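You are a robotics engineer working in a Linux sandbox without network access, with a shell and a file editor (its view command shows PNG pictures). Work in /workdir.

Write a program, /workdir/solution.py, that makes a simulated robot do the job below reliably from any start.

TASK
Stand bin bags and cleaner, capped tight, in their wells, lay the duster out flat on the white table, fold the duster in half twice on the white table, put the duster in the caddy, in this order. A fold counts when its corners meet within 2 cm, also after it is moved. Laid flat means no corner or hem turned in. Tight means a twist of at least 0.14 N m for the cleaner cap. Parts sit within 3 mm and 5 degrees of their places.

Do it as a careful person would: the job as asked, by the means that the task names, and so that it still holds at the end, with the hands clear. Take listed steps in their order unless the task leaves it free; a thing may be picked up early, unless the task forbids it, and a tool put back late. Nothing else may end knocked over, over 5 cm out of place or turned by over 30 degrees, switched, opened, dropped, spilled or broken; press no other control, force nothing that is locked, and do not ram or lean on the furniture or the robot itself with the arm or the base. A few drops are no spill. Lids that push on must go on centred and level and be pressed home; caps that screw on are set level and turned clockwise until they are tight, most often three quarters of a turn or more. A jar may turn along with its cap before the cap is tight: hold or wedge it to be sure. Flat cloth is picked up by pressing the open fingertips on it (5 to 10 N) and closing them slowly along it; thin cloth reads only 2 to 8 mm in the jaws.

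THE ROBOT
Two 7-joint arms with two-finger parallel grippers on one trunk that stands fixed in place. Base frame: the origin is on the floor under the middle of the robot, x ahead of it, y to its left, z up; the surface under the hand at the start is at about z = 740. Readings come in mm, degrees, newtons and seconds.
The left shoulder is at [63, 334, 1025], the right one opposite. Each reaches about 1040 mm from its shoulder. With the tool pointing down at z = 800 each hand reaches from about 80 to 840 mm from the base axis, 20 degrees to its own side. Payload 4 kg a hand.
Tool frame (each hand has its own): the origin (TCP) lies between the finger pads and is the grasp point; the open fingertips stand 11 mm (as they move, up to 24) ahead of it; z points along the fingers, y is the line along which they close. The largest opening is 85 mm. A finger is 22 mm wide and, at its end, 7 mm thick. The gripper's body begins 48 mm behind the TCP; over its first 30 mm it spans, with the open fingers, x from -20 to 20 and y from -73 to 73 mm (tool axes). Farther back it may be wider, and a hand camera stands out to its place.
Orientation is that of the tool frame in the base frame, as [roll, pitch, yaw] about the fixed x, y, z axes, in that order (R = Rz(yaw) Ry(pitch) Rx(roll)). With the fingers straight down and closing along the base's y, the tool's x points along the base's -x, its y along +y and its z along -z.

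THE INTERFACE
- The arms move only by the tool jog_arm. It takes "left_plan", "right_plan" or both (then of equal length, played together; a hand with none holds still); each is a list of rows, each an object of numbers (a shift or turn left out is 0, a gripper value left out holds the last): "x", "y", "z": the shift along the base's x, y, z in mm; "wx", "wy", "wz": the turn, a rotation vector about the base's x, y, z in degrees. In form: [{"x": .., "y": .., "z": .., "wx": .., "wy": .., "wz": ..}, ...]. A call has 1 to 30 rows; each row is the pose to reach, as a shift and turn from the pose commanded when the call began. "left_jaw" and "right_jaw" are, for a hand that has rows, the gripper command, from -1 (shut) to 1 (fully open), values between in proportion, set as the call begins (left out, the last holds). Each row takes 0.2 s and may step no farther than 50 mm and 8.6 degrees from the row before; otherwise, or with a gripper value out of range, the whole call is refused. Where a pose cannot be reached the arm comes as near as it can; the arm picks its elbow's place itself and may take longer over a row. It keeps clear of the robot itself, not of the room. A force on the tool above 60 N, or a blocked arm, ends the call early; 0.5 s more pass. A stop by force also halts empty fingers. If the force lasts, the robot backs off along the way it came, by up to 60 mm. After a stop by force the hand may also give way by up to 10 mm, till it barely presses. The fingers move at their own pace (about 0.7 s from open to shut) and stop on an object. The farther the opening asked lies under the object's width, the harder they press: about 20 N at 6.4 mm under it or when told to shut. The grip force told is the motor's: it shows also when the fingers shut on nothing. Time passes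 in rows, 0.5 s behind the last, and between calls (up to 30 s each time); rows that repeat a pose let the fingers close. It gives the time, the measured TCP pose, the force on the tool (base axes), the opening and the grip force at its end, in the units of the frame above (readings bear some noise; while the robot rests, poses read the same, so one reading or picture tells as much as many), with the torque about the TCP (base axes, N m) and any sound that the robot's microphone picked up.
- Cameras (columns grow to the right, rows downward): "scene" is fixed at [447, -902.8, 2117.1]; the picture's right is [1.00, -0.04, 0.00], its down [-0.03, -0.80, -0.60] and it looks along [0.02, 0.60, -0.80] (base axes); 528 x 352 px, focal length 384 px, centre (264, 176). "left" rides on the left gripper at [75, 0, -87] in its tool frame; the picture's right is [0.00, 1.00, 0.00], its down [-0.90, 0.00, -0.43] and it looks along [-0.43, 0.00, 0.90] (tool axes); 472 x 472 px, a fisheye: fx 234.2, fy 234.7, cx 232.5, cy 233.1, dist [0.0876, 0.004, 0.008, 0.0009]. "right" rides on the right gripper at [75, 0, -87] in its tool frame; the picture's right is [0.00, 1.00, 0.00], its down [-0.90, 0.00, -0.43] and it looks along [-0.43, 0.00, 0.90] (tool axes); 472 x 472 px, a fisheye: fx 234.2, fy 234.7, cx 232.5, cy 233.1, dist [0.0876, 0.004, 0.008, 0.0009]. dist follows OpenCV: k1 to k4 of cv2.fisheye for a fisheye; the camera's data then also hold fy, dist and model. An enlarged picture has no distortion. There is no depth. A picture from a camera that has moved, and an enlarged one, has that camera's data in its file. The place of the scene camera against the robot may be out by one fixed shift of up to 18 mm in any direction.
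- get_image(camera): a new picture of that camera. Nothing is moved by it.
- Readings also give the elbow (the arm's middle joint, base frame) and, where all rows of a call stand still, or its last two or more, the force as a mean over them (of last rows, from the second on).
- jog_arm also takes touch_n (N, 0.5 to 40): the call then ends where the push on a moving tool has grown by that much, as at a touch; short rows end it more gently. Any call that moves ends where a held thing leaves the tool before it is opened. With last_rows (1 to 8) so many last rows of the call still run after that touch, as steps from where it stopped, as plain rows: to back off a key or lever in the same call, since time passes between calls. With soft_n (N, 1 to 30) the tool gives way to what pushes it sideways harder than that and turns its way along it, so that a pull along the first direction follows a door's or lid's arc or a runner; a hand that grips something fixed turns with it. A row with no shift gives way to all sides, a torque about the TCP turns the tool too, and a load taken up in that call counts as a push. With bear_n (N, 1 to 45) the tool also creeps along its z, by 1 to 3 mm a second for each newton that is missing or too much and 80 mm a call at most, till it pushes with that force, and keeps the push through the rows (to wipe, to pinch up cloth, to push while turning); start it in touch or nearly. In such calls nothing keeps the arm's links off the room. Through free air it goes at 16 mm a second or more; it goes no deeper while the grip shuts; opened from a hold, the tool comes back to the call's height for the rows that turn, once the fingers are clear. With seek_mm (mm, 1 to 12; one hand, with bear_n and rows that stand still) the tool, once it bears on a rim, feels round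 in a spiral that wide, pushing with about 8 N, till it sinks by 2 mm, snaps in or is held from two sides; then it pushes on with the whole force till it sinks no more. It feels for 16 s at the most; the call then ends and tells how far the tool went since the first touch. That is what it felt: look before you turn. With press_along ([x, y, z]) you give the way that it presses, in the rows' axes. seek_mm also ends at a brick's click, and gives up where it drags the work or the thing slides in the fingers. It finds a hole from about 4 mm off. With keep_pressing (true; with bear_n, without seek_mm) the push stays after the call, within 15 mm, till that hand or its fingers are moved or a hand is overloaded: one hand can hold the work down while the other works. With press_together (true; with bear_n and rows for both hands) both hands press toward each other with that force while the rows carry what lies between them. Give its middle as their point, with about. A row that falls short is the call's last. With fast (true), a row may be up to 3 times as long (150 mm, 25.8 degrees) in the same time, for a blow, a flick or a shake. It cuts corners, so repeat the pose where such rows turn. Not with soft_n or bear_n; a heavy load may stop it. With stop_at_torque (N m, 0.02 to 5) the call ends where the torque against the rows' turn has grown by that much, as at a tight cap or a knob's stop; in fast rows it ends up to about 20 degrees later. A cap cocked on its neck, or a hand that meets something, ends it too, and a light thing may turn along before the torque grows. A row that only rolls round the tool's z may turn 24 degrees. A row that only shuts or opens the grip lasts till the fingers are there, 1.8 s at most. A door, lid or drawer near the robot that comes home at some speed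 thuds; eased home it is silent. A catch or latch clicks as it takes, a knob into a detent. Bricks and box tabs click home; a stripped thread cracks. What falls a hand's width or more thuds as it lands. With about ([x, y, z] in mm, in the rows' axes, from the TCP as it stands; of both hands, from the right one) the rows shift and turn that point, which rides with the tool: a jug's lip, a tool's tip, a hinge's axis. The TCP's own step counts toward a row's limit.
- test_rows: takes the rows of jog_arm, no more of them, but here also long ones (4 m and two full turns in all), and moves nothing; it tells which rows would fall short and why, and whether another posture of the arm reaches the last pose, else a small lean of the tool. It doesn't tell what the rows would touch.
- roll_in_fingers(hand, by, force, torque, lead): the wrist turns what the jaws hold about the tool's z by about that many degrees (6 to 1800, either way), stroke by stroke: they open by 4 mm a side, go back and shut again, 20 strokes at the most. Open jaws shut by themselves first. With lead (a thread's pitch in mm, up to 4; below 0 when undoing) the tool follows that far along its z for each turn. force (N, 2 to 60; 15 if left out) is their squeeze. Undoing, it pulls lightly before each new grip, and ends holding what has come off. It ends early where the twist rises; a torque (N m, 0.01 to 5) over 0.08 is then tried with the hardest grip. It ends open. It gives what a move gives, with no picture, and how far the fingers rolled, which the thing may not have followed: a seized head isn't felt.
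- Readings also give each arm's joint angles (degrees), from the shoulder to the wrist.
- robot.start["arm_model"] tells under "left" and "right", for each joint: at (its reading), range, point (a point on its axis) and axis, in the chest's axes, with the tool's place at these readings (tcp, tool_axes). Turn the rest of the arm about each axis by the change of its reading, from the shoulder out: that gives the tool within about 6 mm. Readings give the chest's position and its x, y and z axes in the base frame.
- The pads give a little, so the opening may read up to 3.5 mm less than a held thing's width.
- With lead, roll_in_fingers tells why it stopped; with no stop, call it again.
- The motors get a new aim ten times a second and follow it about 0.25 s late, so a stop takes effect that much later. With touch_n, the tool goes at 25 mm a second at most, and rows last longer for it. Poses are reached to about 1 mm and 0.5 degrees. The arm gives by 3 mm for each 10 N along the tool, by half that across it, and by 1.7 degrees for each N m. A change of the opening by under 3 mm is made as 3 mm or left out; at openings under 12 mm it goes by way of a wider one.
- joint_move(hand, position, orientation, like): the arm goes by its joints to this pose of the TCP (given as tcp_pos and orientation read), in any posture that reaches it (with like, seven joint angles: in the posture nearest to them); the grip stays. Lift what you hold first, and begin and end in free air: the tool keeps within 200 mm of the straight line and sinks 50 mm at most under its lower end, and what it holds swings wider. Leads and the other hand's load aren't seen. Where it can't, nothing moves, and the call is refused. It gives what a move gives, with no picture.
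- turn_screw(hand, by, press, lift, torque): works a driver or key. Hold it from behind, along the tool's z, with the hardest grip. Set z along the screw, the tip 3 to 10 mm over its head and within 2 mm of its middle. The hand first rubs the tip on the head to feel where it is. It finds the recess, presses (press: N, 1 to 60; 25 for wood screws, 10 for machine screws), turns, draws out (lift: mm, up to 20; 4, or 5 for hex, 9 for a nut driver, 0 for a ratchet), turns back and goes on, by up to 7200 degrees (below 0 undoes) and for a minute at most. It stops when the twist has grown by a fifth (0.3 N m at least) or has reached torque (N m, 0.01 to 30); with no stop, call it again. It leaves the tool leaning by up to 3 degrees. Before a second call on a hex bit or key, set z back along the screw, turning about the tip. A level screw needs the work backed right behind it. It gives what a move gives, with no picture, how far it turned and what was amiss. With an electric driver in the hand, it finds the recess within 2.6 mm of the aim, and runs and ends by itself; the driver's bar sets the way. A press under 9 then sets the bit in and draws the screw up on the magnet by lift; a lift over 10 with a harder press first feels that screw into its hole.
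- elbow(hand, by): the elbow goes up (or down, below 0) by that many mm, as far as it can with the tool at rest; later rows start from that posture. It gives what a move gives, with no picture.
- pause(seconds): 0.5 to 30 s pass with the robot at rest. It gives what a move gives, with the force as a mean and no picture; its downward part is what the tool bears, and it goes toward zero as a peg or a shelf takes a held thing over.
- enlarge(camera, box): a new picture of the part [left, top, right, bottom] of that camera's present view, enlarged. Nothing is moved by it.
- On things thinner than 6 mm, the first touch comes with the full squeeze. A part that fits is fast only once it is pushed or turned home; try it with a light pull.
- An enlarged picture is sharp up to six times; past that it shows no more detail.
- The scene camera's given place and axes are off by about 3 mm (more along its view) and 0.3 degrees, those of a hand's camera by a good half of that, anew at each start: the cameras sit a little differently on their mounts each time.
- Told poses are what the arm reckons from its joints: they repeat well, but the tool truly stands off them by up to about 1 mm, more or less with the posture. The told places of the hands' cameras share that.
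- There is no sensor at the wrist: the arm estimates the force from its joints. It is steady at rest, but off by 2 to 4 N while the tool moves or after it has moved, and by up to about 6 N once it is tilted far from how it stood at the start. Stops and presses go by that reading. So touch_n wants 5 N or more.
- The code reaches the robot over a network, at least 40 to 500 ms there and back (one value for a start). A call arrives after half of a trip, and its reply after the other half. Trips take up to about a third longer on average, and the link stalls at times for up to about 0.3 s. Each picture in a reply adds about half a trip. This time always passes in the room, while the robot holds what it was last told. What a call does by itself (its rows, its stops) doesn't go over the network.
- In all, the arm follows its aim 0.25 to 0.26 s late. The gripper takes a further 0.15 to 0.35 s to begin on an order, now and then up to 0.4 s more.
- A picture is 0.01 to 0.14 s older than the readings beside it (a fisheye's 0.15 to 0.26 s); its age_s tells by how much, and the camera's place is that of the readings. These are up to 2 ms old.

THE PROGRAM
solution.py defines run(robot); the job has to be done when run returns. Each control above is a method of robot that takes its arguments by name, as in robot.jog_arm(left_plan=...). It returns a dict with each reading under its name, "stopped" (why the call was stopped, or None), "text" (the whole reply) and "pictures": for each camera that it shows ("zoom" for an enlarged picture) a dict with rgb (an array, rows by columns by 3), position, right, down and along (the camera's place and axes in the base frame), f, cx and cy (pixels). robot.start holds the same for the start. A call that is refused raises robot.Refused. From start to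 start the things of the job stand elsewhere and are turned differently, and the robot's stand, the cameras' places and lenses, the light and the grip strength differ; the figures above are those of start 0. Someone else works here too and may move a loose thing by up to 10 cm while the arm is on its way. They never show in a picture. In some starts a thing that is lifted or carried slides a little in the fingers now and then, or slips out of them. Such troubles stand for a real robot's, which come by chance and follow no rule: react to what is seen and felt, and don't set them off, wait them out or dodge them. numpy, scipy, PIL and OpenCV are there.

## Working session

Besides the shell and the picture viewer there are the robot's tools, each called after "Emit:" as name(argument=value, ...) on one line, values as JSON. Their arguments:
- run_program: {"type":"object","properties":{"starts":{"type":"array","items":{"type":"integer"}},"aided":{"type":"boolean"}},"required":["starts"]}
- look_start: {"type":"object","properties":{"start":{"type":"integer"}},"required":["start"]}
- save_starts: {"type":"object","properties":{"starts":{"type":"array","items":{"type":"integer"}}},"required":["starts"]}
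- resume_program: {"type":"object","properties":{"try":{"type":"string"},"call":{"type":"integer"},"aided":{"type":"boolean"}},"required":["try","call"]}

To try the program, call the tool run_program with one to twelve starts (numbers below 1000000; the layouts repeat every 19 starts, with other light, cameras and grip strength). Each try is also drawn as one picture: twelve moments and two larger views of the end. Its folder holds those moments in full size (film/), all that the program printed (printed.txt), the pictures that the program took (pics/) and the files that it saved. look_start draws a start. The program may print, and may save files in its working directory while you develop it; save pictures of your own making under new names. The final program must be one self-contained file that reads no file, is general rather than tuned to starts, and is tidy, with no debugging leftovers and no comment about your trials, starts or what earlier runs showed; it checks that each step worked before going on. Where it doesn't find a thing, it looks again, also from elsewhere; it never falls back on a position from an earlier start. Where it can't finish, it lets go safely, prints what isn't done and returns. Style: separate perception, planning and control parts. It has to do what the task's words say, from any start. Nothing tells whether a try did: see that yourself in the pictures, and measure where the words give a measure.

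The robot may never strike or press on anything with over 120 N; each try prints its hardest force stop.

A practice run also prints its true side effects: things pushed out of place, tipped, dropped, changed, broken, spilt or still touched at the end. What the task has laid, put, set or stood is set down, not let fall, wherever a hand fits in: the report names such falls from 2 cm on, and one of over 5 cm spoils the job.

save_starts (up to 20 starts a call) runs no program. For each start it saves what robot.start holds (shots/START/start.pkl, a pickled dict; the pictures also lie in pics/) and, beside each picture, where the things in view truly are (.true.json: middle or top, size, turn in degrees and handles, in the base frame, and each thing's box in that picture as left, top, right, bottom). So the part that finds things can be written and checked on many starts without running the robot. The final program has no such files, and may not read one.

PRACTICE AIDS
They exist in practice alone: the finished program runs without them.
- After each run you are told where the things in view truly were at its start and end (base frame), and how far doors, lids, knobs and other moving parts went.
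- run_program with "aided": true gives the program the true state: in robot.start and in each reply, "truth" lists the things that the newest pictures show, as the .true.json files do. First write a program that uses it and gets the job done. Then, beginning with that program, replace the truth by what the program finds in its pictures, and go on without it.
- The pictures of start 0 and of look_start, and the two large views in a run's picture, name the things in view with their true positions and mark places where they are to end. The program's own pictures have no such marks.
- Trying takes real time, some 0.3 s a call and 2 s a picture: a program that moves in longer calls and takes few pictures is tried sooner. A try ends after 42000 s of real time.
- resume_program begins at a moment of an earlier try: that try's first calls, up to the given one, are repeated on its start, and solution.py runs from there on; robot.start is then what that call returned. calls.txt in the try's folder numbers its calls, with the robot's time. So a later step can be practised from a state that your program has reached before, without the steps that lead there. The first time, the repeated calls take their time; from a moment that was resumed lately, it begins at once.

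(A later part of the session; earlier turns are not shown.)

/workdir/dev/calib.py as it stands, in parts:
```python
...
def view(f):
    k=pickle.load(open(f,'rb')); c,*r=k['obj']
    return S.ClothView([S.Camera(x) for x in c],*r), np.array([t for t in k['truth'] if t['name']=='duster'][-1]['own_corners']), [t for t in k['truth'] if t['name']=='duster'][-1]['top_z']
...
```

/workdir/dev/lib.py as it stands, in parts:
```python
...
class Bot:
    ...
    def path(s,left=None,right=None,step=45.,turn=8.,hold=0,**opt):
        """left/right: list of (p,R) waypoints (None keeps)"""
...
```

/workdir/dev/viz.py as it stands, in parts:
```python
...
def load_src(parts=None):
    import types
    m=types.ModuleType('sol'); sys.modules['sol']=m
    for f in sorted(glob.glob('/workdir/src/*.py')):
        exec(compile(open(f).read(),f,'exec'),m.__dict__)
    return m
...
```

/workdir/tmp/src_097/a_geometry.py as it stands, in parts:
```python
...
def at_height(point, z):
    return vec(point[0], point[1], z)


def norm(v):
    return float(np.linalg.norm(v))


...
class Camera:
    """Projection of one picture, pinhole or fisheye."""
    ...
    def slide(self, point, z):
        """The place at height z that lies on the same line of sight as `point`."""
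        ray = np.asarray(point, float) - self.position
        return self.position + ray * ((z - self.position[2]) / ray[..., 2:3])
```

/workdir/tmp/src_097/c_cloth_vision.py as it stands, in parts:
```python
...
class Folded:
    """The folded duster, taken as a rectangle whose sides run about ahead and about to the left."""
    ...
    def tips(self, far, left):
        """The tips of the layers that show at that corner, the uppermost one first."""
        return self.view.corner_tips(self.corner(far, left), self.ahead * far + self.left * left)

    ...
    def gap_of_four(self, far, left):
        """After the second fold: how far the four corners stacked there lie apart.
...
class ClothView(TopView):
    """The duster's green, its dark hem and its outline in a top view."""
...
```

```bash
cd /workdir && cat dev/viz.py | head -40; cat > dev/stereo.py <<'E'
import sys,glob,re,json,pickle
sys.path.insert(0,'/workdir/dev')
from viz import *
S=load_src(); globals().update({k:v for k,v in S.__dict__.items() if not k.startswith('__')})
def cases(batches):
  for b in batches:
    for d in sorted(glob.glob(f'/workdir/runs/{b}_*')):
        for m in re.findall(r'STEREO (.*)',open(d+'/log.txt').read()):
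            j=json.loads(m); F=[]
            for c in j['calls']:
                k=pickle.load(open(f'{d}/k{c:03d}_look.pkl','rb')); cams,*r=k['obj']
                F.append(Folded(ClothView([Camera(x) for x in cams],*r)))
            C=np.array([t for t in k['truth'] if t['name']=='duster'][-1]['own_corners'])[j['ids']]
            yield d.split('/')[-1],j,F,C
def height(a,b,corner):
    pts=[at_height(f.tips(*corner)[0],f.view.z) for f in (a,b)]
    par=lambda z:(a.view.camera.slide(pts[0],z)-b.view.camera.slide(pts[1],z))[:2]
    low,rate=par(0),par(1)-par(0); z=-(low@rate)/(rate@rate); return z,norm(par(z))
if __name__=='__main__':
    E=[]
    for name,j,F,C in cases(sys.argv[1:]):
        hs=[height(F[0],f,j['corner']) for f in F[1:]]+[height(F[2],F[3],j['corner'])]
        E.append([h[0]-C[3,2] for h in hs])
        print(name,j['calls'][0],j['floor'],j['ids'],'z4',C[3,2]-j['floor'],' '.join(f'{h[0]-C[3,2]:5.1f}({h[1]:.1f})' for h in hs),'gap',round(F[0].gap_of_four(*j['corner'])),round(max(norm((a-b)[:2]) for a in C for b in C)),'3D',round(max(norm((a-b)) for a in C for b in C)))
    E=np.array(E); print(np.median(E,0),E.std(0),1.48*np.median(abs(E-np.median(E,0)),0))
E
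python3 dev/stereo.py 100; grep -hE "Trouble|Stopped" runs/100_*/log.txt | sed -E 's/^\[[^]]*\] //; s/[0-9]+ mm/N mm/' | sort | uniq -c
```

```text
import json, glob, os, sys, cv2, numpy as np
def load_src(parts=None):
    import types
    m=types.ModuleType('sol'); sys.modules['sol']=m
    for f in sorted(glob.glob('/workdir/src/*.py')):
        exec(compile(open(f).read(),f,'exec'),m.__dict__)
    return m
def load_pic(S,f,gains=None):
    d=json.load(open(f[:-4]+'.json')); d['rgb']=cv2.imread(f)[...,::-1].copy(); d['rgb']=d['rgb']*(gains if gains is not None else 1); return S.Camera(d)
def draw(v,corners=(),truth=(),gain=1.4,scale=1):
    im=np.clip(v.rgb[...,::-1]*gain,0,255).astype(np.uint8).copy()
    if scale!=1: im=cv2.resize(im,None,fx=scale,fy=scale,interpolation=cv2.INTER_CUBIC)
    px=lambda p: tuple(int(round(a)) for a in (v.cell(np.array(p)[:2])[::-1]+0.5)*scale-0.5)
    for i,t in enumerate(truth):
        t=v.camera.slide(np.array(t,float),v.z); cv2.circle(im,px(t),7,(255,255,0),1); cv2.putText(im,str(i),px(t+[-6,6,0]),0,0.4,(255,255,0),1)
    for c in corners:
        for h in c.hems: cv2.line(im,px(c.tip),px(c.tip[:2]+18*np.array([np.cos(np.radians(h)),np.sin(np.radians(h))])),(0,0,255),1)
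    return im
def grid(ims,cols):
    H=max(i.shape[0] for i in ims); W=max(i.shape[1] for i in ims)
    ims=[cv2.copyMakeBorder(i if i.ndim==3 else cv2.cvtColor(i,cv2.COLOR_GRAY2BGR),0,H-i.shape[0],0,W-i.shape[1],cv2.BORDER_CONSTANT) for i in ims]
    cols=min(cols,len(ims))
    while len(ims)%cols: ims.append(np.zeros_like(ims[0]))
    return np.vstack([np.hstack(ims[j:j+cols]) for j in range(0,len(ims),cols)])
100_start1500 601 740.0 [3, 0, 1, 2] z4 19.0   3.8(0.5)   4.9(0.3)   4.7(0.3)   5.0(0.0) gap 15 10 3D 18
100_start1500 659 744.0 [3, 0, 1, 2] z4 20.0   4.7(1.1)   5.8(0.5)   3.4(0.5)   4.6(0.6) gap 8 14 3D 19
100_start1500 976 740.0 [3, 0, 1, 2] z4 24.0   2.8(0.2)   1.8(0.0)   2.0(0.4)   1.8(0.4) gap 11 9 3D 22
100_start1500 1034 744.0 [3, 0, 1, 2] z4 20.0   5.6(1.1)   5.7(0.6)   5.2(0.0)   5.6(0.5) gap 12 13 3D 18
100_start1500 1387 740.0 [0, 1, 2, 3] z4 30.0   2.2(0.8)   0.3(0.1)   3.1(0.1)   1.8(0.3) gap 19 16 3D 26
100_start1500 1445 744.0 [0, 1, 2, 3] z4 45.0   0.5(0.8)   1.8(0.0)   0.4(1.2)   0.7(0.9) gap 21 17 3D 27
100_start1501 589 740.0 [1, 2, 3, 0] z4 26.0   2.0(0.1)   1.9(0.2)   0.9(0.1)   1.4(0.4) gap 14 14 3D 26
100_start1501 648 744.0 [1, 2, 3, 0] z4 26.0   3.3(0.8)   3.3(0.5)   2.3(0.7)   2.8(0.9) gap 11 10 3D 24
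100_start1501 877 740.0 [2, 3, 0, 1] z4 40.0  -2.0(1.2) -35.6(14.7)  -4.2(0.6) -23.6(8.5) gap 22 17 3D 38
100_start1501 935 744.0 [2, 3, 0, 1] z4 37.0  -0.7(1.1)  -1.0(1.0)  -1.6(0.3)  -1.0(1.1) gap 20 19 3D 36
100_start1501 1390 740.0 [1, 2, 3, 0] z4 22.0   1.9(0.8)   3.7(0.5)   2.0(0.6)   2.7(0.9) gap 14 13 3D 22
100_start1501 1450 744.0 [1, 2, 3, 0] z4 23.0   3.4(1.6)   4.8(0.7)   2.9(0.8)   3.8(1.1) gap 14 13 3D 22
100_start1502 694 740.0 [0, 1, 2, 3] z4 24.0   2.7(0.2) -22.8(7.0)   4.0(0.6) -10.7(2.4) gap 18 18 3D 22
100_start1502 753 744.0 [0, 1, 2, 3] z4 21.0   4.0(0.7)   3.0(0.8)   3.2(1.1)   3.0(1.9) gap 21 26 3D 28
100_start1502 984 740.0 [1, 2, 3, 0] z4 21.0   1.1(0.4)   2.7(0.7)   3.4(0.4)   3.1(1.2) gap 19 15 3D 23
100_start1502 1044 744.0 [1, 2, 3, 0] z4 19.0   3.9(0.3) -26.0(13.0)   5.0(0.9) -15.6(4.9) gap 19 18 3D 24
100_start1502 1497 740.0 [1, 2, 3, 0] z4 22.0   2.3(0.3)   1.2(0.4)   3.9(1.0)   2.2(0.9) gap 19 15 3D 24
100_start1502 1556 744.0 [1, 2, 3, 0] z4 21.0   5.1(0.7)   3.6(0.3)   5.9(1.0)   4.5(1.6) gap 14 16 3D 21
100_start1503 488 740.0 [1, 2, 3, 0] z4 25.0   2.0(0.5)   2.6(0.6)   0.4(0.9)   1.4(1.3) gap 17 24 3D 27
100_start1503 548 744.0 [1, 2, 3, 0] z4 45.0   0.4(0.1)   1.4(0.1)   0.4(0.3)   0.8(0.2) gap 18 19 3D 33
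100_start1503 1005 740.0 [3, 0, 1, 2] z4 19.0   2.3(0.5)   1.7(0.4)   1.5(0.2)   1.7(0.6) gap 16 15 3D 22
100_start1503 1064 744.0 [3, 0, 1, 2] z4 21.0   3.6(0.1)   3.2(0.3)   4.4(0.6)   3.7(1.0) gap 10 15 3D 19
100_start1503 1552 740.0 [1, 2, 3, 0] z4 24.0   3.3(0.4)   1.7(0.3)   1.6(1.2)   1.4(1.4) gap 20 20 3D 25
100_start1503 1611 744.0 [1, 2, 3, 0] z4 20.0   2.5(0.5)   2.9(0.3)   2.8(0.0)   2.9(0.3) gap 16 16 3D 20
100_start1504 447 740.0 [0, 1, 2, 3] z4 27.0   1.1(0.2)   2.5(1.2)   1.8(0.1)   2.4(1.0) gap 19 17 3D 25
100_start1504 506 744.0 [0, 1, 2, 3] z4 43.0   2.0(0.0)   3.1(0.4)   2.8(0.9)   3.3(0.5) gap 23 19 3D 26
100_start1504 738 740.0 [3, 2, 1, 0] z4 30.0   1.3(0.8)   0.2(0.6)   1.6(0.2)   1.0(1.0) gap 5 11 3D 29
100_start1504 797 744.0 [3, 2, 1, 0] z4 37.0   3.3(1.0)   3.0(0.9)   3.7(0.8)   3.9(0.2) gap 7 11 3D 29
100_start1505 389 740.0 [3, 0, 1, 2] z4 21.0   2.5(0.8)   2.6(0.5)   2.4(0.2)   2.6(0.6) gap 11 11 3D 20
100_start1505 447 744.0 [3, 0, 1, 2] z4 19.0   6.4(0.4)   5.3(0.4)   5.1(0.1)   5.1(0.5) gap 15 14 3D 17
100_start1505 757 740.0 [3, 0, 1, 2] z4 20.0   3.6(0.4)   4.2(0.4)   3.1(0.5)   3.6(0.8) gap 11 12 3D 19
100_start1505 815 744.0 [3, 0, 1, 2] z4 20.0   5.5(0.7)   3.9(0.3)   4.5(0.3)   4.3(0.5) gap 10 12 3D 17
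100_start1505 1100 740.0 [2, 1, 0, 3] z4 36.0  -2.0(0.6)  -1.6(0.9)  -1.2(0.5)  -1.2(1.3) gap 19 18 3D 33
100_start1505 1158 744.0 [2, 1, 0, 3] z4 33.0  -0.5(1.1)   0.6(0.3)   0.7(0.6)   0.7(0.8) gap 20 18 3D 31
100_start1506 502 740.0 [1, 2, 3, 0] z4 25.0   4.4(0.5)   2.3(0.5)   3.7(0.5)   3.0(1.1) gap 16 20 3D 26
100_start1506 561 744.0 [1, 2, 3, 0] z4 30.0   0.9(0.1)  -1.5(5.0)   3.1(0.1)  -0.9(3.8) gap 22 18 3D 27
100_start1506 765 740.0 [1, 2, 3, 0] z4 27.0   2.1(0.6)   1.7(0.0)   0.9(0.1)   1.3(0.2) gap 19 13 3D 25
100_start1506 824 744.0 [1, 2, 3, 0] z4 25.0   3.2(0.4)   2.9(0.2)   4.8(1.0)   3.6(1.4) gap 13 14 3D 23
100_start1506 1107 740.0 [3, 0, 1, 2] z4 21.0   5.2(0.0)   2.5(0.6)   4.5(0.2)   3.4(0.1) gap 16 16 3D 20
100_start1506 1165 744.0 [3, 0, 1, 2] z4 23.0   2.5(0.2)   2.8(0.3)   4.9(0.8)   3.7(1.4) gap 18 15 3D 21
100_start1507 773 740.0 [2, 3, 0, 1] z4 27.0   2.0(0.2) -38.0(7.9)   2.3(0.6) -17.5(2.8) gap 18 16 3D 24
100_start1507 832 744.0 [2, 3, 0, 1] z4 25.0   3.6(0.1)   4.1(1.0)   2.9(0.3)   3.7(1.0) gap 14 16 3D 24
100_start1507 1035 740.0 [1, 2, 3, 0] z4 19.0   4.4(1.1)   4.1(1.1)   5.3(0.2)   4.5(1.1) gap 18 16 3D 23
100_start1507 1094 744.0 [1, 2, 3, 0] z4 24.0   4.4(0.6)   4.3(0.8)   5.3(0.9)   5.4(0.1) gap 15 15 3D 23
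100_start1507 1297 740.0 [2, 3, 0, 1] z4 24.0   2.6(1.2) -48.0(11.4)   3.3(0.2) -22.7(3.9) gap 24 20 3D 27
100_start1507 1355 744.0 [2, 3, 0, 1] z4 32.0   3.1(0.0)   2.8(0.6)   2.2(0.1)   2.7(0.4) gap 25 21 3D 29
100_start1508 411 740.0 [0, 3, 2, 1] z4 22.0   2.1(0.9)   1.8(0.5)   2.7(0.3)   2.4(0.9) gap 19 18 3D 22
100_start1508 470 744.0 [0, 3, 2, 1] z4 29.0   4.0(0.2)   5.2(0.1)   3.4(0.6)   4.1(0.4) gap 15 16 3D 24
100_start1508 754 740.0 [3, 2, 1, 0] z4 31.0   0.8(0.0) -20.6(9.3)   0.8(1.3) -12.7(4.2) gap 15 13 3D 28
100_start1508 813 744.0 [3, 2, 1, 0] z4 28.0   1.4(1.2)  -0.6(0.2)   1.6(0.1)   0.6(0.7) gap 18 15 3D 26
100_start1508 1063 740.0 [0, 3, 2, 1] z4 23.0  -0.1(0.0)   0.3(0.8)   1.4(0.3)   1.2(0.6) gap 21 18 3D 23
100_start1508 1122 744.0 [0, 3, 2, 1] z4 20.0   3.5(0.5)   1.2(0.6)   4.8(0.3)   2.7(0.3) gap 13 15 3D 18
100_start1509 599 740.0 [2, 1, 0, 3] z4 25.0   3.9(0.9)   2.9(0.5)   3.8(0.5)   3.4(1.1) gap 18 17 3D 22
100_start1509 658 744.0 [2, 1, 0, 3] z4 28.0   3.6(1.4)   2.6(0.3)   3.3(2.5)   3.8(2.0) gap 22 17 3D 27
100_start1509 919 740.0 [2, 1, 0, 3] z4 21.0   4.5(1.1)   4.5(0.7)   4.8(0.3)   4.7(1.0) gap 21 18 3D 22
100_start1509 978 744.0 [2, 1, 0, 3] z4 21.0   3.1(1.4)   5.7(1.3)   3.2(2.9)   5.7(1.8) gap 22 20 3D 25
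100_start1509 1497 740.0 [0, 1, 2, 3] z4 28.0   1.3(0.5) -38.2(9.1)   2.5(0.4) -18.3(2.7) gap 19 17 3D 26
100_start1509 1556 744.0 [0, 1, 2, 3] z4 30.0   1.5(0.8)   2.6(0.6)   3.2(1.7)   3.2(2.1) gap 21 17 3D 30
100_start1510 538 740.0 [2, 3, 0, 1] z4 30.0  -1.0(0.1)  -2.7(0.7)  -1.5(0.8)  -2.1(1.3) gap 13 16 3D 32
100_start1510 596 744.0 [2, 3, 0, 1] z4 30.0   0.2(1.9)  -0.4(0.9)   0.3(0.8)  -0.1(1.5) gap 18 21 3D 33
100_start1510 798 740.0 [0, 3, 2, 1] z4 19.0   2.5(0.2)   2.1(0.4)   1.3(0.3)   1.5(0.2) gap 15 12 3D 18
100_start1510 856 744.0 [0, 3, 2, 1] z4 29.0   2.8(0.8)   5.3(0.4)   2.1(0.6)   3.9(0.7) gap 16 14 3D 21
100_start1510 1228 740.0 [0, 3, 2, 1] z4 21.0   1.2(1.3)   2.1(0.1)  -0.3(0.2)   0.9(0.6) gap 15 13 3D 20
100_start1510 1286 744.0 [0, 3, 2, 1] z4 25.0   4.0(0.8)   5.0(0.6)   2.8(0.7)   3.8(1.6) gap 22 21 3D 26
100_start1511 386 740.0 [1, 2, 3, 0] z4 22.0   2.2(0.6)   2.7(0.4)   3.3(0.1)   2.9(0.1) gap 10 10 3D 21
100_start1511 446 744.0 [1, 2, 3, 0] z4 31.0   4.1(0.8)   3.1(0.8)   3.6(0.3)   3.2(0.9) gap 13 14 3D 30
100_start1511 650 740.0 [0, 3, 2, 1] z4 25.0   3.0(0.0)   4.4(0.1)   3.4(0.0)   3.9(0.0) gap 20 18 3D 27
100_start1511 710 744.0 [0, 3, 2, 1] z4 22.0   2.7(0.3)   4.1(0.1)   1.9(0.5)   3.2(0.8) gap 21 20 3D 23
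100_start1511 1105 740.0 [1, 2, 3, 0] z4 21.0   1.6(0.2)   4.3(0.5)   2.2(0.6)   3.5(0.4) gap 14 13 3D 21
100_start1511 1163 744.0 [1, 2, 3, 0] z4 32.0   3.8(0.7)   2.5(0.0)   3.9(0.8)   3.4(0.6) gap 15 12 3D 30
[2.63503177 2.60366397 2.90968925 2.82991488] [ 1.71674739 11.14376032  1.85179881  6.36562691] [1.73726708 2.03683304 1.523103   1.77951063]
     12 Stopped, since enough. Not done: lay the duster out, fold it twice and put it in the caddy; see that bin bags and cleaner still stand in their wells.
      1 Trouble: the bottle is not where it was set down.
      1 Trouble: the capped cleaner is not between the fingers.
      1 Trouble: the cleaner bottle has slid in the fingers.
      1 Trouble: the duster did not come to lie flat.
      6 Trouble: the duster is not between the fingers.
     35 Trouble: the duster's corners lie about N mm apart in the caddy.
      2 Trouble: the fingers did not close on the cleaner cap.
      5 Trouble: the hands did not get over the duster.
```

```bash
cd /workdir; ls; wc -l src/*.py; cat src/i_duster.py
```

```text
dev
mont.py
pics
runs
shots
solution.py
src
start0
tmp
   131 src/a_geometry.py
   328 src/b_vision.py
   182 src/c_cloth_vision.py
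   204 src/e_planning.py
   302 src/f_cloth_planning.py
   171 src/g_control.py
   471 src/h_things.py
   368 src/i_duster.py
    43 src/j_job.py
  2200 total


# ----------------------------------------------------------------------
# The duster
# ----------------------------------------------------------------------

ROUNDS = 24
ATTEMPTS = 14
MOST_GAP = 20.0
DUSTER_VIEW, PACK_VIEW = 400.0, 300.0


class ClothHands:
    """Looks at the duster, pinches it and lets it go."""

    def __init__(self, rig, scene):
        self.rig, self.scene = rig, scene
        self.centre = None

    def rest(self, *hands):
        for hand in hands:
            pose = self.rig.pose(hand)
            if norm(pose.point - REST[hand].point) > 20:
                self.rig.insist({hand: pose.at(max(pose.point[2], CLEAR_Z))}, opening=FULLY_OPEN)
                self.rig.unwind(hand, REST[hand])

    def look(self, z=TABLE_Z + 4, distance=DUSTER_VIEW, aside=(0, 0), camera=None):
        """A sharp view of the whole duster from above, `aside` of its middle, by the nearer hand if none is named."""
        rig, table = self.rig, self.scene.table
        spots = [table.low + spot for spot in vec((200, 650), (250, 950), (250, 300), (400, 650))]
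        for _ in range(9):
            hand = camera or ("left" if self.centre[1] > table.low[1] + 760 else "right")
            self.rest(other(hand))
            rig.insist({hand: rig.pose(hand).at(max(rig.point(hand)[2], CLEAR_Z))}, opening=FULLY_OPEN)
            rig.unwind(hand, overhead_pose(hand, at_height(self.centre + aside, z), distance))
            rig.stay([hand], 1)
            outline = ClothView([rig.picture(hand)], (table.low + table.high) / 2, TABLE_SIZE / 2 + 30, z, 2).outline()
            if len(outline) < 100:
                if not spots:
                    break
                self.centre = spots.pop(0)
                continue
            low, high = outline.min(0) - 15, outline.max(0) + 15
            seen_from, self.centre = self.centre, (low + high) / 2
            if norm(self.centre - seen_from) < 80:
                counts = np.ceil((high - low) / 200).astype(int)
                half = (high - low) / counts / 2
                tiles = [rig.close_up(hand, at_height(low + half * (2 * vec(*tile) + 1), z), half + 6)
                         for tile in np.ndindex(*counts)]
                return ClothView(tiles, self.centre, (high - low) / 2, z, 0.7)
        raise Lost("the duster was not found on the table")

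    def hover(self, pinches):
        rig = self.rig
        opening = max(pinch.stack.opening for pinch in pinches.values())
        self.rest(*(hand for hand in HANDS if hand not in pinches))
        ways = {hand: [pinch.start.at(CLEAR_Z), pinch.start.shifted(z=55)] for hand, pinch in pinches.items()}
        if not rig.move(ways, opening=opening, hold=1):
            raise Trouble("the hands did not get over the duster")

    def pinch(self, pinches, force=7):
        """Press the open fingertips on the duster and close them along it, the inner ones staying put."""
        rig = self.rig
        stack = next(iter(pinches.values())).stack
        rig.move({hand: pinch.start for hand, pinch in pinches.items()}, step=20)
        rig.bear(pinches, force)
        for share in (0.66, 0.33, 0):
            width = stack.ridge + (stack.opening - stack.ridge) * share
            self._slide(pinches, width, width if share else 0, force)
        rig.move({hand: rig.pose(hand).shifted(*pinch.inward * 4, 12) for hand, pinch in pinches.items()}, step=12)
        self.check_hold(pinches)

    def _slide(self, pinches, width, opening, force, shares=(0.15, 0.6, 1)):
        goals = {}
        for hand, pinch in pinches.items():
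            now, was = self.rig.pose(hand), self.rig.opening(hand)
            rise = was / 2 * math.sin(math.radians(now.lean @ pinch.inward))
            inner_tip_z = now.backed(-tips_ahead(was)).point[2] + rise
            goals[hand] = [now.toward(pinch.pose(width, inner_tip_z), share) for share in shares]
        self.rig.move(goals, opening=opening, bear_n=force, press_along=[0, 0, -1])

    def check_hold(self, hands):
        if min(self.rig.opening(hand) for hand in hands) < 1.8:
            raise Trouble("the duster is not between the fingers")

    def carry(self, ways, step):
        arrived = self.rig.move(ways, step=step, hold=1)
        self.check_hold(ways)
        if not arrived:
            raise Trouble("the duster could not be carried all the way")

    def release(self, outward, stack, opening, force=5):
        """Pin the duster under one finger of each hand while the other one opens `outward`."""
        rig = self.rig
        rig.bear(outward, force)
        pins = {}
        for hand, way in outward.items():
            pose = rig.pose(hand)
            tips = pose.backed(-tips_ahead(0)).point[:2]
            pins[hand] = Pinch(hand, tips - way * rig.opening(hand) / 2, -way, pose.yaw, stack,
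                               tilt=pose.lean @ left_of(-way))
        for width in np.linspace(stack.ridge, opening, 4)[1:]:
            self._slide(pins, width, width, force, shares=(0, 0.5, 1))
        rig.move({hand: rig.pose(hand).shifted(z=15) for hand in outward}, step=8)
        rig.insist({hand: rig.pose(hand).shifted(z=60) for hand in outward}, step=20)

    def slip_out(self, opening, way):
        """Open the left hand a little and draw it level out from under what it held."""
        rig = self.rig
        rig.move({"left": rig.pose("left").shifted(z=7)}, opening=opening, hold=2)
        rig.insist({"left": rig.pose("left").shifted(*way, 7)}, step=9)
        rig.insist({"left": rig.pose("left").shifted(*way * 0.4, 90)})

    def stroke(self, strokes, layers, opening, yaws, turn=0.0, step=14):
        """Press the fingertips on the duster and slide them along, given as {hand: (place, shift)}."""
        rig = self.rig

        def over(hand, share, z):
            place, shift = strokes[hand]
            return tips_pose(hand, at_height(place + shift * share, z), yaws[hand] + turn * share, opening=opening)

        self.rest(*(hand for hand in HANDS if hand not in strokes))
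        rig.insist({hand: [rig.pose(hand).at(CLEAR_Z), over(hand, 0, CLEAR_Z), over(hand, 0, TABLE_Z + 55)]
                    for hand in strokes}, opening=opening)
        rig.move({hand: over(hand, 0, TABLE_Z + 3 + 4 * layers) for hand in strokes}, step=10)
        rig.bear(strokes, 5.5)
        heights = {hand: rig.pose(hand).backed(-tips_ahead(opening)).point[2] for hand in strokes}
        rig.move({hand: [over(hand, share, z) for share in (0.03, 0.25, 0.5, 0.75, 0.97, 1)]
                  for hand, z in heights.items()}, step=step, bear_n=5.5, press_along=[0, 0, -1])
        rig.insist({hand: [rig.pose(hand).shifted(z=rise) for rise in (15, 100)] for hand in strokes}, step=[8, 40])

    def clamp(self, grip, opening, thickness, overreach=0):
        """Bring the left hand level round an overhanging edge and shut it; tell whether it holds all layers."""
        rig, inward = self.rig, unit(grip.lean)
        around = grip.shifted(*inward * overreach, -6)
        before = around.shifted(*inward * -62)
        self.rest("right")
        rig.move({"left": [replace(before.shifted(z=130), lean=grip.lean * 0.6), before.shifted(z=60), before]},
                 opening=opening, hold=1)
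        if rig.move({"left": around}, step=12, hold=1, touch_n=10):
            rig.move({"left": around.toward(grip, 0.8)}, opening=0.55 * opening, hold=2)
            rig.move({"left": grip}, opening=0, hold=3)
            if thickness[0] < rig.opening("left") < thickness[1]:
                return True
            rig.stay(["left"], 2, opening=0.55 * opening)
        rig.insist({"left": before})
        return False

    def let_go(self):
        """Set down whatever the hands still hold of the duster, and take them away."""
        rig = self.rig
        for hand in HANDS:
            pose = rig.pose(hand)
            if 1 < rig.opening(hand) < 25 and pose.point[2] > TABLE_Z + 60:
                over_caddy = self.scene.caddy.gap(pose.point) < 40
                rig.move({hand: pose.at(TABLE_Z + (85 if over_caddy else 50))}, step=25)
        for hand in HANDS:
            if rig.opening(hand) < 25:
                rig.stay([hand], 2, opening=50)
        self.rest(*HANDS)


class Folding:
    """Lays the duster out flat, folds it twice and puts it in the caddy's tray."""

    def __init__(self, rig, scene):
        self.rig, self.scene = rig, scene
        self.hands = ClothHands(rig, scene)
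        self.chance = np.random.default_rng(0)

    def fold_and_stow(self):
        """Do all of it, and begin anew with laying out as long as a step fails or the corners do not meet.

        Early attempts must keep a margin for what the pictures cannot show; the last one is stowed in any case.
        """
        self.hands.centre = flat_middle(self.scene.table, self.scene.caddy) + vec(60, 280)
        for left in reversed(range(ATTEMPTS)):
            limit = MOST_GAP - min(left / 2, 4)
            try:
                corners = self.lay_flat()
                self.match_cameras(corners)
                strip = self.fold_first(self.smooth(corners))
                if left:
                    self.check_gap(strip.gap_of_pairs(), limit - 3, "after the first fold")
                pack = self.fold_second(strip)
                if left:
                    self.check_gap(pack.gap_of_four(*FAR_RIGHT), MOST_GAP - 1, "after the second fold")
                self.check_gap(self.put_in_tray(pack).gap_of_four(*NEAR_LEFT), limit, "in the caddy")
                return
            except Trouble as trouble:
                if not left or isinstance(trouble, Lost):
                    raise
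                print(f"Trouble: {trouble}.")
                self.hands.let_go()

    @staticmethod
    def check_gap(gap, limit, when):
        if gap > limit:
            raise Trouble(f"the duster's corners lie about {gap:.0f} mm apart {when}")
        print(f"The duster's corners meet within about {gap:.0f} mm {when}.")

    # Laying out

    def lay_flat(self):
        """Shake the duster out till it lies flat where it can be folded; return its corners."""
        table, caddy = self.scene.table, self.scene.caddy
        middle = flat_middle(table, caddy)
        area = stalls = 0
        for _ in range(ROUNDS):
            view = self.hands.look()
            corners = view.flat_corners()
            if corners is not None and self._foldable(corners, middle):
                return corners
            stalls = stalls + 1 if abs(view.area - area) < 0.02 * DUSTER_SIDE ** 2 else 0
            area, least_turn = view.area, (0, 0, 45, 0, 45, 180)[stalls % 6]
            try:
                if spread := plan_spread(view.hem_runs(), table, caddy, self.chance, least_turn):
                    self._spread(spread, middle)
                elif trail := plan_trail(view, table, caddy, self.chance):
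                    self._trail(*trail, middle)
                elif pinch := tray_pinch(view, caddy):
                    self._fetch(pinch, middle)
                else:
                    raise Trouble("no edge of the duster is within reach")
            except Trouble as trouble:
                print(f"Trouble: {trouble}.")
                self.hands.let_go()
        raise Trouble("the duster did not come to lie flat")

    def _foldable(self, corners, middle):
        return (norm(corners.mean(0) - middle) < 40 and abs(heading(corners[1] - corners[0])) < 12
                and self.scene.caddy.gap(corners).min() > 25 and self.scene.table.holds(corners, 4).all())

    def _spread(self, spread, middle):
        hands = self.hands
        hands.hover(spread.pinches)
        hands.pinch(spread.pinches)
        hands.carry(spread.ways(middle), step=[30] + [40] * 5 + [25] * 4)
        hands.centre = middle
        hands.release({hand: vec(-spread.side, 0) for hand in HANDS}, SINGLE, 60)

    def _trail(self, pinch, turn, middle):
        hands = self.hands
        hands.hover({"left": pinch})
        hands.pinch({"left": pinch})
        hands.carry({"left": trail_way(pinch, turn, middle)}, step=[30, 45, 45, 30, 25])
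        hands.centre = middle + vec(-20, 70)
        hands.release({"left": -direction(heading(pinch.inward) + turn)}, SINGLE, 60)

    def _fetch(self, pinch, middle):
        hands = self.hands
        hands.hover({"right": pinch})
        hands.pinch({"right": pinch})
        hands.carry({"right": fetch_way(pinch, middle)}, step=25)
        hands.centre = middle
        hands.let_go()

    def match_cameras(self, corners):
        """Once: make the left camera see the flat duster as the right one does, then measure the table with it."""
        rig, scene = self.rig, self.scene
        if rig.camera_error["left"].any():
            return
        seen = self.hands.look(camera="left").flat_corners(least_area=0.9)
        if seen is not None:
            scale = norm(seen - seen.mean(0)) / norm(corners - corners.mean(0))
            rig.correct_camera("left", DUSTER_VIEW, scale, (seen - corners).mean(0))
            scene.measure_left_edge(strip_edge(scene.table, scene.caddy)[0] - 40)

    def smooth(self, corners):
        """Pull the flat duster taut from corner to corner; return where its corners then are."""
        for strokes in smoothing_strokes(corners):
            yaws = {hand: yaw_closing_along(hand, place, left_of(shift)) for hand, (place, shift) in strokes.items()}
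            self.hands.stroke(strokes, 1, 20, yaws, step=3)
        corners = self.hands.look().flat_corners(least_area=0.93)
        if corners is None:
            raise Trouble("the duster does not lie flat after smoothing")
        return corners

    # Folding

    def fold_first(self, corners):
        """Lift the duster by its middle line and lay it down double; return the strip that this makes."""
        hands, pinches = self.hands, ridge_pinches(corners)
        edge = strip_edge(self.scene.table, self.scene.caddy)
        hands.hover(pinches)
        hands.pinch(pinches)
        hands.carry(ridge_ways(pinches, edge), step=[25, 25] + [18] * 6)
        hands.centre = edge - vec(DUSTER_SIDE / 4, 0)
        hands.release({hand: vec(-1, 0) for hand in HANDS}, RIDGE, 50)
        return self.inspect(2)

    def fold_second(self, strip):
        """Take the strip's left end at the table's edge and turn it over onto the right one."""
        hands, length = self.hands, strip.length
        for inset in (52, 64, 42):
            strip = self._draw_to_left_edge(strip, length)
            grip, *arch = flip_way(strip, length, self.scene.table, inset)
            if hands.clamp(grip, 70, (4.5, 12), overreach=16):
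                break
            strip = self.inspect(2)
        else:
            raise Trouble("the left hand did not close on the duster's overhanging end")
        hands.carry({"left": arch}, step=25)
        hands.centre = strip.middle - strip.left * DUSTER_SIDE / 4
        hands.slip_out(26, unit(arch[-1].lean) * -47)
        return self.inspect(4, corner=FAR_RIGHT)

    def _draw_to_left_edge(self, strip, length):
        """Slide the strip till its left end overhangs; that end may droop, so the right one is watched."""
        hands = self.hands
        for _ in range(4):
            shift = vec(0, self.scene.table.high[1] + END_OVERHANG - length - strip.corner(1, -1)[1])
            if abs(shift[1]) < 5:
                return strip
            place = strip.middle + strip.left * (88 if shift[1] > 0 else -60)
            hands.stroke({"left": (place, shift)}, 2, 70, {"left": 270.0})
            hands.centre = strip.middle + shift
            strip = self.inspect(2)
        raise Trouble("the duster did not slide to the table's left edge")

    def inspect(self, layers, floor_z=TABLE_Z, corner=(0, 0)):
        """Look at the duster from above its middle or a corner, and check the shape that so many layers give it."""
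        distance = DUSTER_VIEW if layers == 2 else PACK_VIEW
        folded = Folded(self.hands.look(floor_z + 4 * layers, distance, corner * vec(55, 72)))
        if np.abs(folded.size - 8 - DUSTER_SIDE * vec(0.5, 2 / layers)).max() > 24:
            raise Trouble(f"the duster does not lie in {layers} even layers")
        return folded

    # Into the tray

    def put_in_tray(self, pack):
        """Take the pack by its four corners at the table's edge and lay it in the tray."""
        hands, scene = self.hands, self.scene
        pack = self._turn_round(pack)
        scene.locate_caddy()
        for inset in (36, 44, 30):
            pack = self._slide_to_near_edge(pack)
            place = vec(scene.table.low[0] - 17, pack.corner(-1, 1)[1] - inset)
            if hands.clamp(clamp_pose(at_height(place, TABLE_Z + 9), 68), 76, (7.3, 20)):
                break
            pack = self.inspect(4)
        else:
            raise Trouble("the left hand did not close on the folded duster's corners")
        hands.carry({"left": tray_way(place, scene.caddy)}, step=[20] * 4 + [35, 20] + [15] * 5)
        hands.centre = scene.caddy.tray
        hands.slip_out(36, unit(self.rig.pose("left").lean) * -52)
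        return self.inspect(4, CADDY_FLOOR_Z, NEAR_LEFT)

    def _turn_round(self, pack):
        """Turn the pack half round on the table, so that its open corner comes to the near left."""
        goal = overhang_place(self.scene.table) + vec(0, -DUSTER_SIDE / 4)
        goal[0] = max(self.scene.table.low[0] + 125, 400)
        self.hands.stroke({"left": (pack.middle, goal - pack.middle)}, 4, 70, {"left": 270.0}, turn=-180 - pack.skew)
        self.hands.centre = goal
        return self.inspect(4)

    def _slide_to_near_edge(self, pack):
        hands = self.hands
        goal = overhang_place(self.scene.table) + pack.size * vec(0.5, -0.5)
        depth = pack.size[0]
        for _ in range(4):
            shift = goal - pack.middle - vec(pack.size[0] - depth, 0) / 2
            if abs(shift[0]) < 7 and abs(shift[1]) < 20 and abs(pack.skew) < 6:
                return pack
            hands.stroke({"left": (pack.middle, shift)}, 4, 60, {"left": 180.0}, turn=-pack.skew)
            hands.centre = goal
            pack = self.inspect(4)
        raise Trouble("the folded duster did not slide to the table's near edge")
```

```bash
cd /workdir; cat src/c_cloth_vision.py
```

```text
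# ----------------------------------------------------------------------
# The duster
# ----------------------------------------------------------------------

DUSTER_SIDE = 292.0
EVEN_STRIP = DUSTER_SIDE + 3
LOST_IN_FOLD = 5.5
RUN_STEP = 2.0
FAR_RIGHT, NEAR_LEFT = (1, -1), (-1, 1)


@dataclass
class Corner:
    """A corner of the duster: its tip and the headings of its two hems."""
    tip: np.ndarray
    hems: tuple

    @property
    def inward(self):
        return unit(direction(self.hems[0]) + direction(self.hems[1]))


class Folded:
    """The folded duster, taken as a rectangle whose sides run about ahead and about to the left."""

    def __init__(self, view):
        self.view, self.outline = view, view.outline()
        self.skew = wrap(cv2.minAreaRect(self.outline.astype(np.float32))[2], 90)
        self.ahead, self.left = direction(self.skew), direction(self.skew + 90)
        self.size = vec(np.ptp(self.outline @ self.ahead), np.ptp(self.outline @ self.left))
        self.middle = np.mean([self.corner(*signs) for signs in product((1, -1), repeat=2)], axis=0)
        self.length = (self.corner(1, 1) - self.corner(1, -1)) @ self.left

    def corner(self, far, left):
        """Where the far (1) or near (-1) side and the left (1) or right (-1) side meet."""
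        x, y = self.outline @ self.ahead * far, self.outline @ self.left * left
        behind, within = x.max() - x, y.max() - y
        across = x[(behind < 40) & (within > 15) & (within < 60)]
        along = y[(within < 40) & (behind > 15) & (behind < 70)]
        return (self.ahead * far * np.median(np.append(across, x.max()))
                + self.left * left * np.median(np.append(along, y.max())))

    def tips(self, far, left):
        """The tips of the layers that show at that corner, the uppermost one first."""
        return self.view.corner_tips(self.corner(far, left), self.ahead * far + self.left * left)

    def gap_of_pairs(self):
        """After the first fold: how far the two corners at an end of the far side lie apart."""
        across = max(np.ptp(self.tips(1, left) @ self.ahead) for left in (1, -1))
        return math.hypot(self.length - EVEN_STRIP, across)

    def gap_of_four(self, far, left):
        """After the second fold: how far the four corners stacked there lie apart.

        The lowest one is hidden.  It ends the same hem as the uppermost one, so that hem's length tells its place.
        """
        tips, fold, out = self.tips(far, left), self.corner(far, -left), self.left * left
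        uppermost = (tips[0] - fold) @ out
        lowest = DUSTER_SIDE - LOST_IN_FOLD - uppermost
        open_side = self.outline[(tips[0] - self.outline) @ self.ahead * far < 28]
        return math.hypot(((open_side - fold) @ out).max() - min(uppermost, lowest), np.ptp(tips @ self.ahead))


class ClothView(TopView):
    """The duster's green, its dark hem and its outline in a top view."""

    def __init__(self, cameras, centre, half, z, step):
        super().__init__(cameras, centre, half, z, step)
        red, green, blue = np.moveaxis(self.blur(self.rgb, 0.7), -1, 0)
        tint = (green - np.maximum(red, blue)) / (green + 8)
        self.green = (tint > 0.13) & (red > blue - 0.12 * green) & self.seen
        self.green = self.morph(self.green, cv2.MORPH_OPEN, 3)
        around = self.morph(green, cv2.MORPH_CLOSE, 9)
        darkness = (around - green) / (around + 4)
        greyness = np.clip((0.42 - tint) / 0.2, 0, 1)
        near_green = self.morph(self.green, cv2.MORPH_DILATE, 13)
        self.hem = np.clip((darkness - 0.12) / 0.25, 0, 1) * greyness * near_green * self.seen
        self.mask = largest_patch(self.morph(self.green | (self.hem > 0.5), cv2.MORPH_CLOSE, 5))

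    @property
    def area(self):
        return self.mask.sum() * self.step ** 2

    def outline(self):
        return resampled(self.outline_of(self.mask), RUN_STEP)

    @cached_property
    def corners(self):
        """The places where two hems end in a right angle round green cloth, the clearest first."""
        seeds = self.place(np.argwhere((self.hem > 0.4) & self.morph(self.mask, cv2.MORPH_DILATE, 7)))
        if not len(seeds):
            return []
        headings = np.arange(0, 360, 6)
        spokes = np.array([direction(a) for a in headings])

        def along(image, radii):
            return self.sample(image, seeds[:, None, None] + spokes[None, :, None] * radii[:, None])

        hem = self.blur(self.morph(self.hem, cv2.MORPH_DILATE, 2), 0.6)
        stretches = along(hem, np.linspace(3, 19, 9)).reshape(len(seeds), -1, 3, 3).mean(-1)
        arm = 0.5 * (stretches.min(-1) + stretches.mean(-1))
        onward = np.roll(along(hem, np.linspace(6, 14, 4)).mean(-1), len(headings) // 2, axis=1)
        fill = along(self.green & (self.hem < 0.3), np.linspace(8, 16, 3)).mean(-1)
        best = np.full(len(seeds), -1.0)
        best_hems = np.zeros((len(seeds), 2))
        for gap in range(10, 21):
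            inside = np.mean([np.roll(fill, -k, axis=1) for k in range(4, gap - 3)], axis=0)
            score = (np.minimum(arm, np.roll(arm, -gap, axis=1)) * inside
                     - 0.5 * np.maximum(onward, np.roll(onward, -gap, axis=1))
                     - 0.25 * ((gap - 15) / 5) ** 2)
            first = score.argmax(1)
            better = score.max(1) > best
            best[better] = score.max(1)[better]
            best_hems[better] = np.stack([headings[first], headings[first] + 6 * gap], 1)[better]
        found = []
        for i in np.argsort(-best):
            if best[i] < 0.5:
                break
            if all(norm(seeds[i] - other.tip[:2]) > 6 for other in found):
                found.append(Corner(at_height(seeds[i], self.z), tuple(best_hems[i])))
        return found

    def corners_near(self, place, inward, reach):
        """The tips of the clear corners within `reach` of the place that open toward `inward`."""
        return [corner.tip[:2] for corner in self.corners
                if norm(corner.tip[:2] - place[:2]) < reach and corner.inward @ unit(inward) > 0.8]

    def flat_corners(self, least_area=0.96):
        """The four corners, anticlockwise from the near right one, if the duster lies flat; else None."""
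        outline = self.outline()
        if self.area < least_area * DUSTER_SIDE ** 2 or sum(map(len, self.hem_runs())) < 0.94 * len(outline):
            return None
        turn = wrap(cv2.minAreaRect(outline.astype(np.float32))[2], 90)
        corners = []
        for inward in (direction(turn + angle) for angle in (45, 135, -135, -45)):
            corners += self.corners_near(outline[np.argmin(outline @ inward)], inward, 10)[:1]
        sides = np.linalg.norm(np.roll(corners, 1, axis=0) - corners, axis=-1)
        return np.array(corners) if len(corners) == 4 and np.abs(sides - DUSTER_SIDE).max() < 14 else None

    def corner_tips(self, near, outward):
        """Of the corners stacked near there: the uppermost one's tip, and the tips that stand out most."""
        faces = self.morph(self.green & (self.hem < 0.3) & self.mask, cv2.MORPH_OPEN, 2.5)
        tips = []
        for region, turn in ((largest_patch(faces), 0), (faces, -28), (faces, 0), (faces, 28)):
            places = self.place(np.argwhere(region))
            nearness = np.maximum(np.linalg.norm(places - near, axis=1) - 55, 0)
            reach = places @ direction(heading(outward) + turn) - 2 * nearness
            tips.append(places[reach > reach.max() - 0.7].mean(0) + unit(outward) * 4)
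        return np.array(tips)

    def hem_runs(self):
        """The stretches of hem that lie on the outline without a kink, each with the cloth on its left."""
        outline = self.outline()
        if len(outline) < 60:
            return []
        outline = ndimage.gaussian_filter1d(outline, 1.5, axis=0, mode="wrap")
        ahead, behind = np.roll(outline, -6, axis=0) - outline, outline - np.roll(outline, 6, axis=0)
        bend = np.abs(np.arctan2(cross2(behind.T, ahead.T), (behind * ahead).sum(1)))
        kink = (bend > math.radians(38)) & (bend == ndimage.maximum_filter1d(bend, 9, mode="wrap"))
        dark = self.sample(self.morph(self.hem, cv2.MORPH_DILATE, 7), outline)
        hem = ndimage.median_filter(dark, 7, mode="wrap") > 0.4
        breaks = np.flatnonzero(kink | ~hem)
        if not len(breaks):
            return []
        twice = np.vstack([outline, outline])
        ends = np.append(breaks[1:], breaks[0] + len(outline))
        return sorted((twice[start:end + 1] for start, end in zip(breaks, ends) if end - start > 15),
                      key=len, reverse=True)


def resampled(loop, step):
    """The closed line, anticlockwise, with its points `step` apart."""
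    if len(loop) < 3:
        return loop
    if cv2.contourArea(loop.astype(np.float32), oriented=True) < 0:
        loop = loop[::-1]
    loop = ndimage.gaussian_filter1d(loop, 1.5, axis=0, mode="wrap")
    loop = np.vstack([loop, loop[:1]])
    lengths = np.append(0, np.cumsum(np.linalg.norm(np.diff(loop, axis=0), axis=1)))
    return np.column_stack([np.interp(np.arange(0, lengths[-1], step), lengths, part) for part in loop.T])
```

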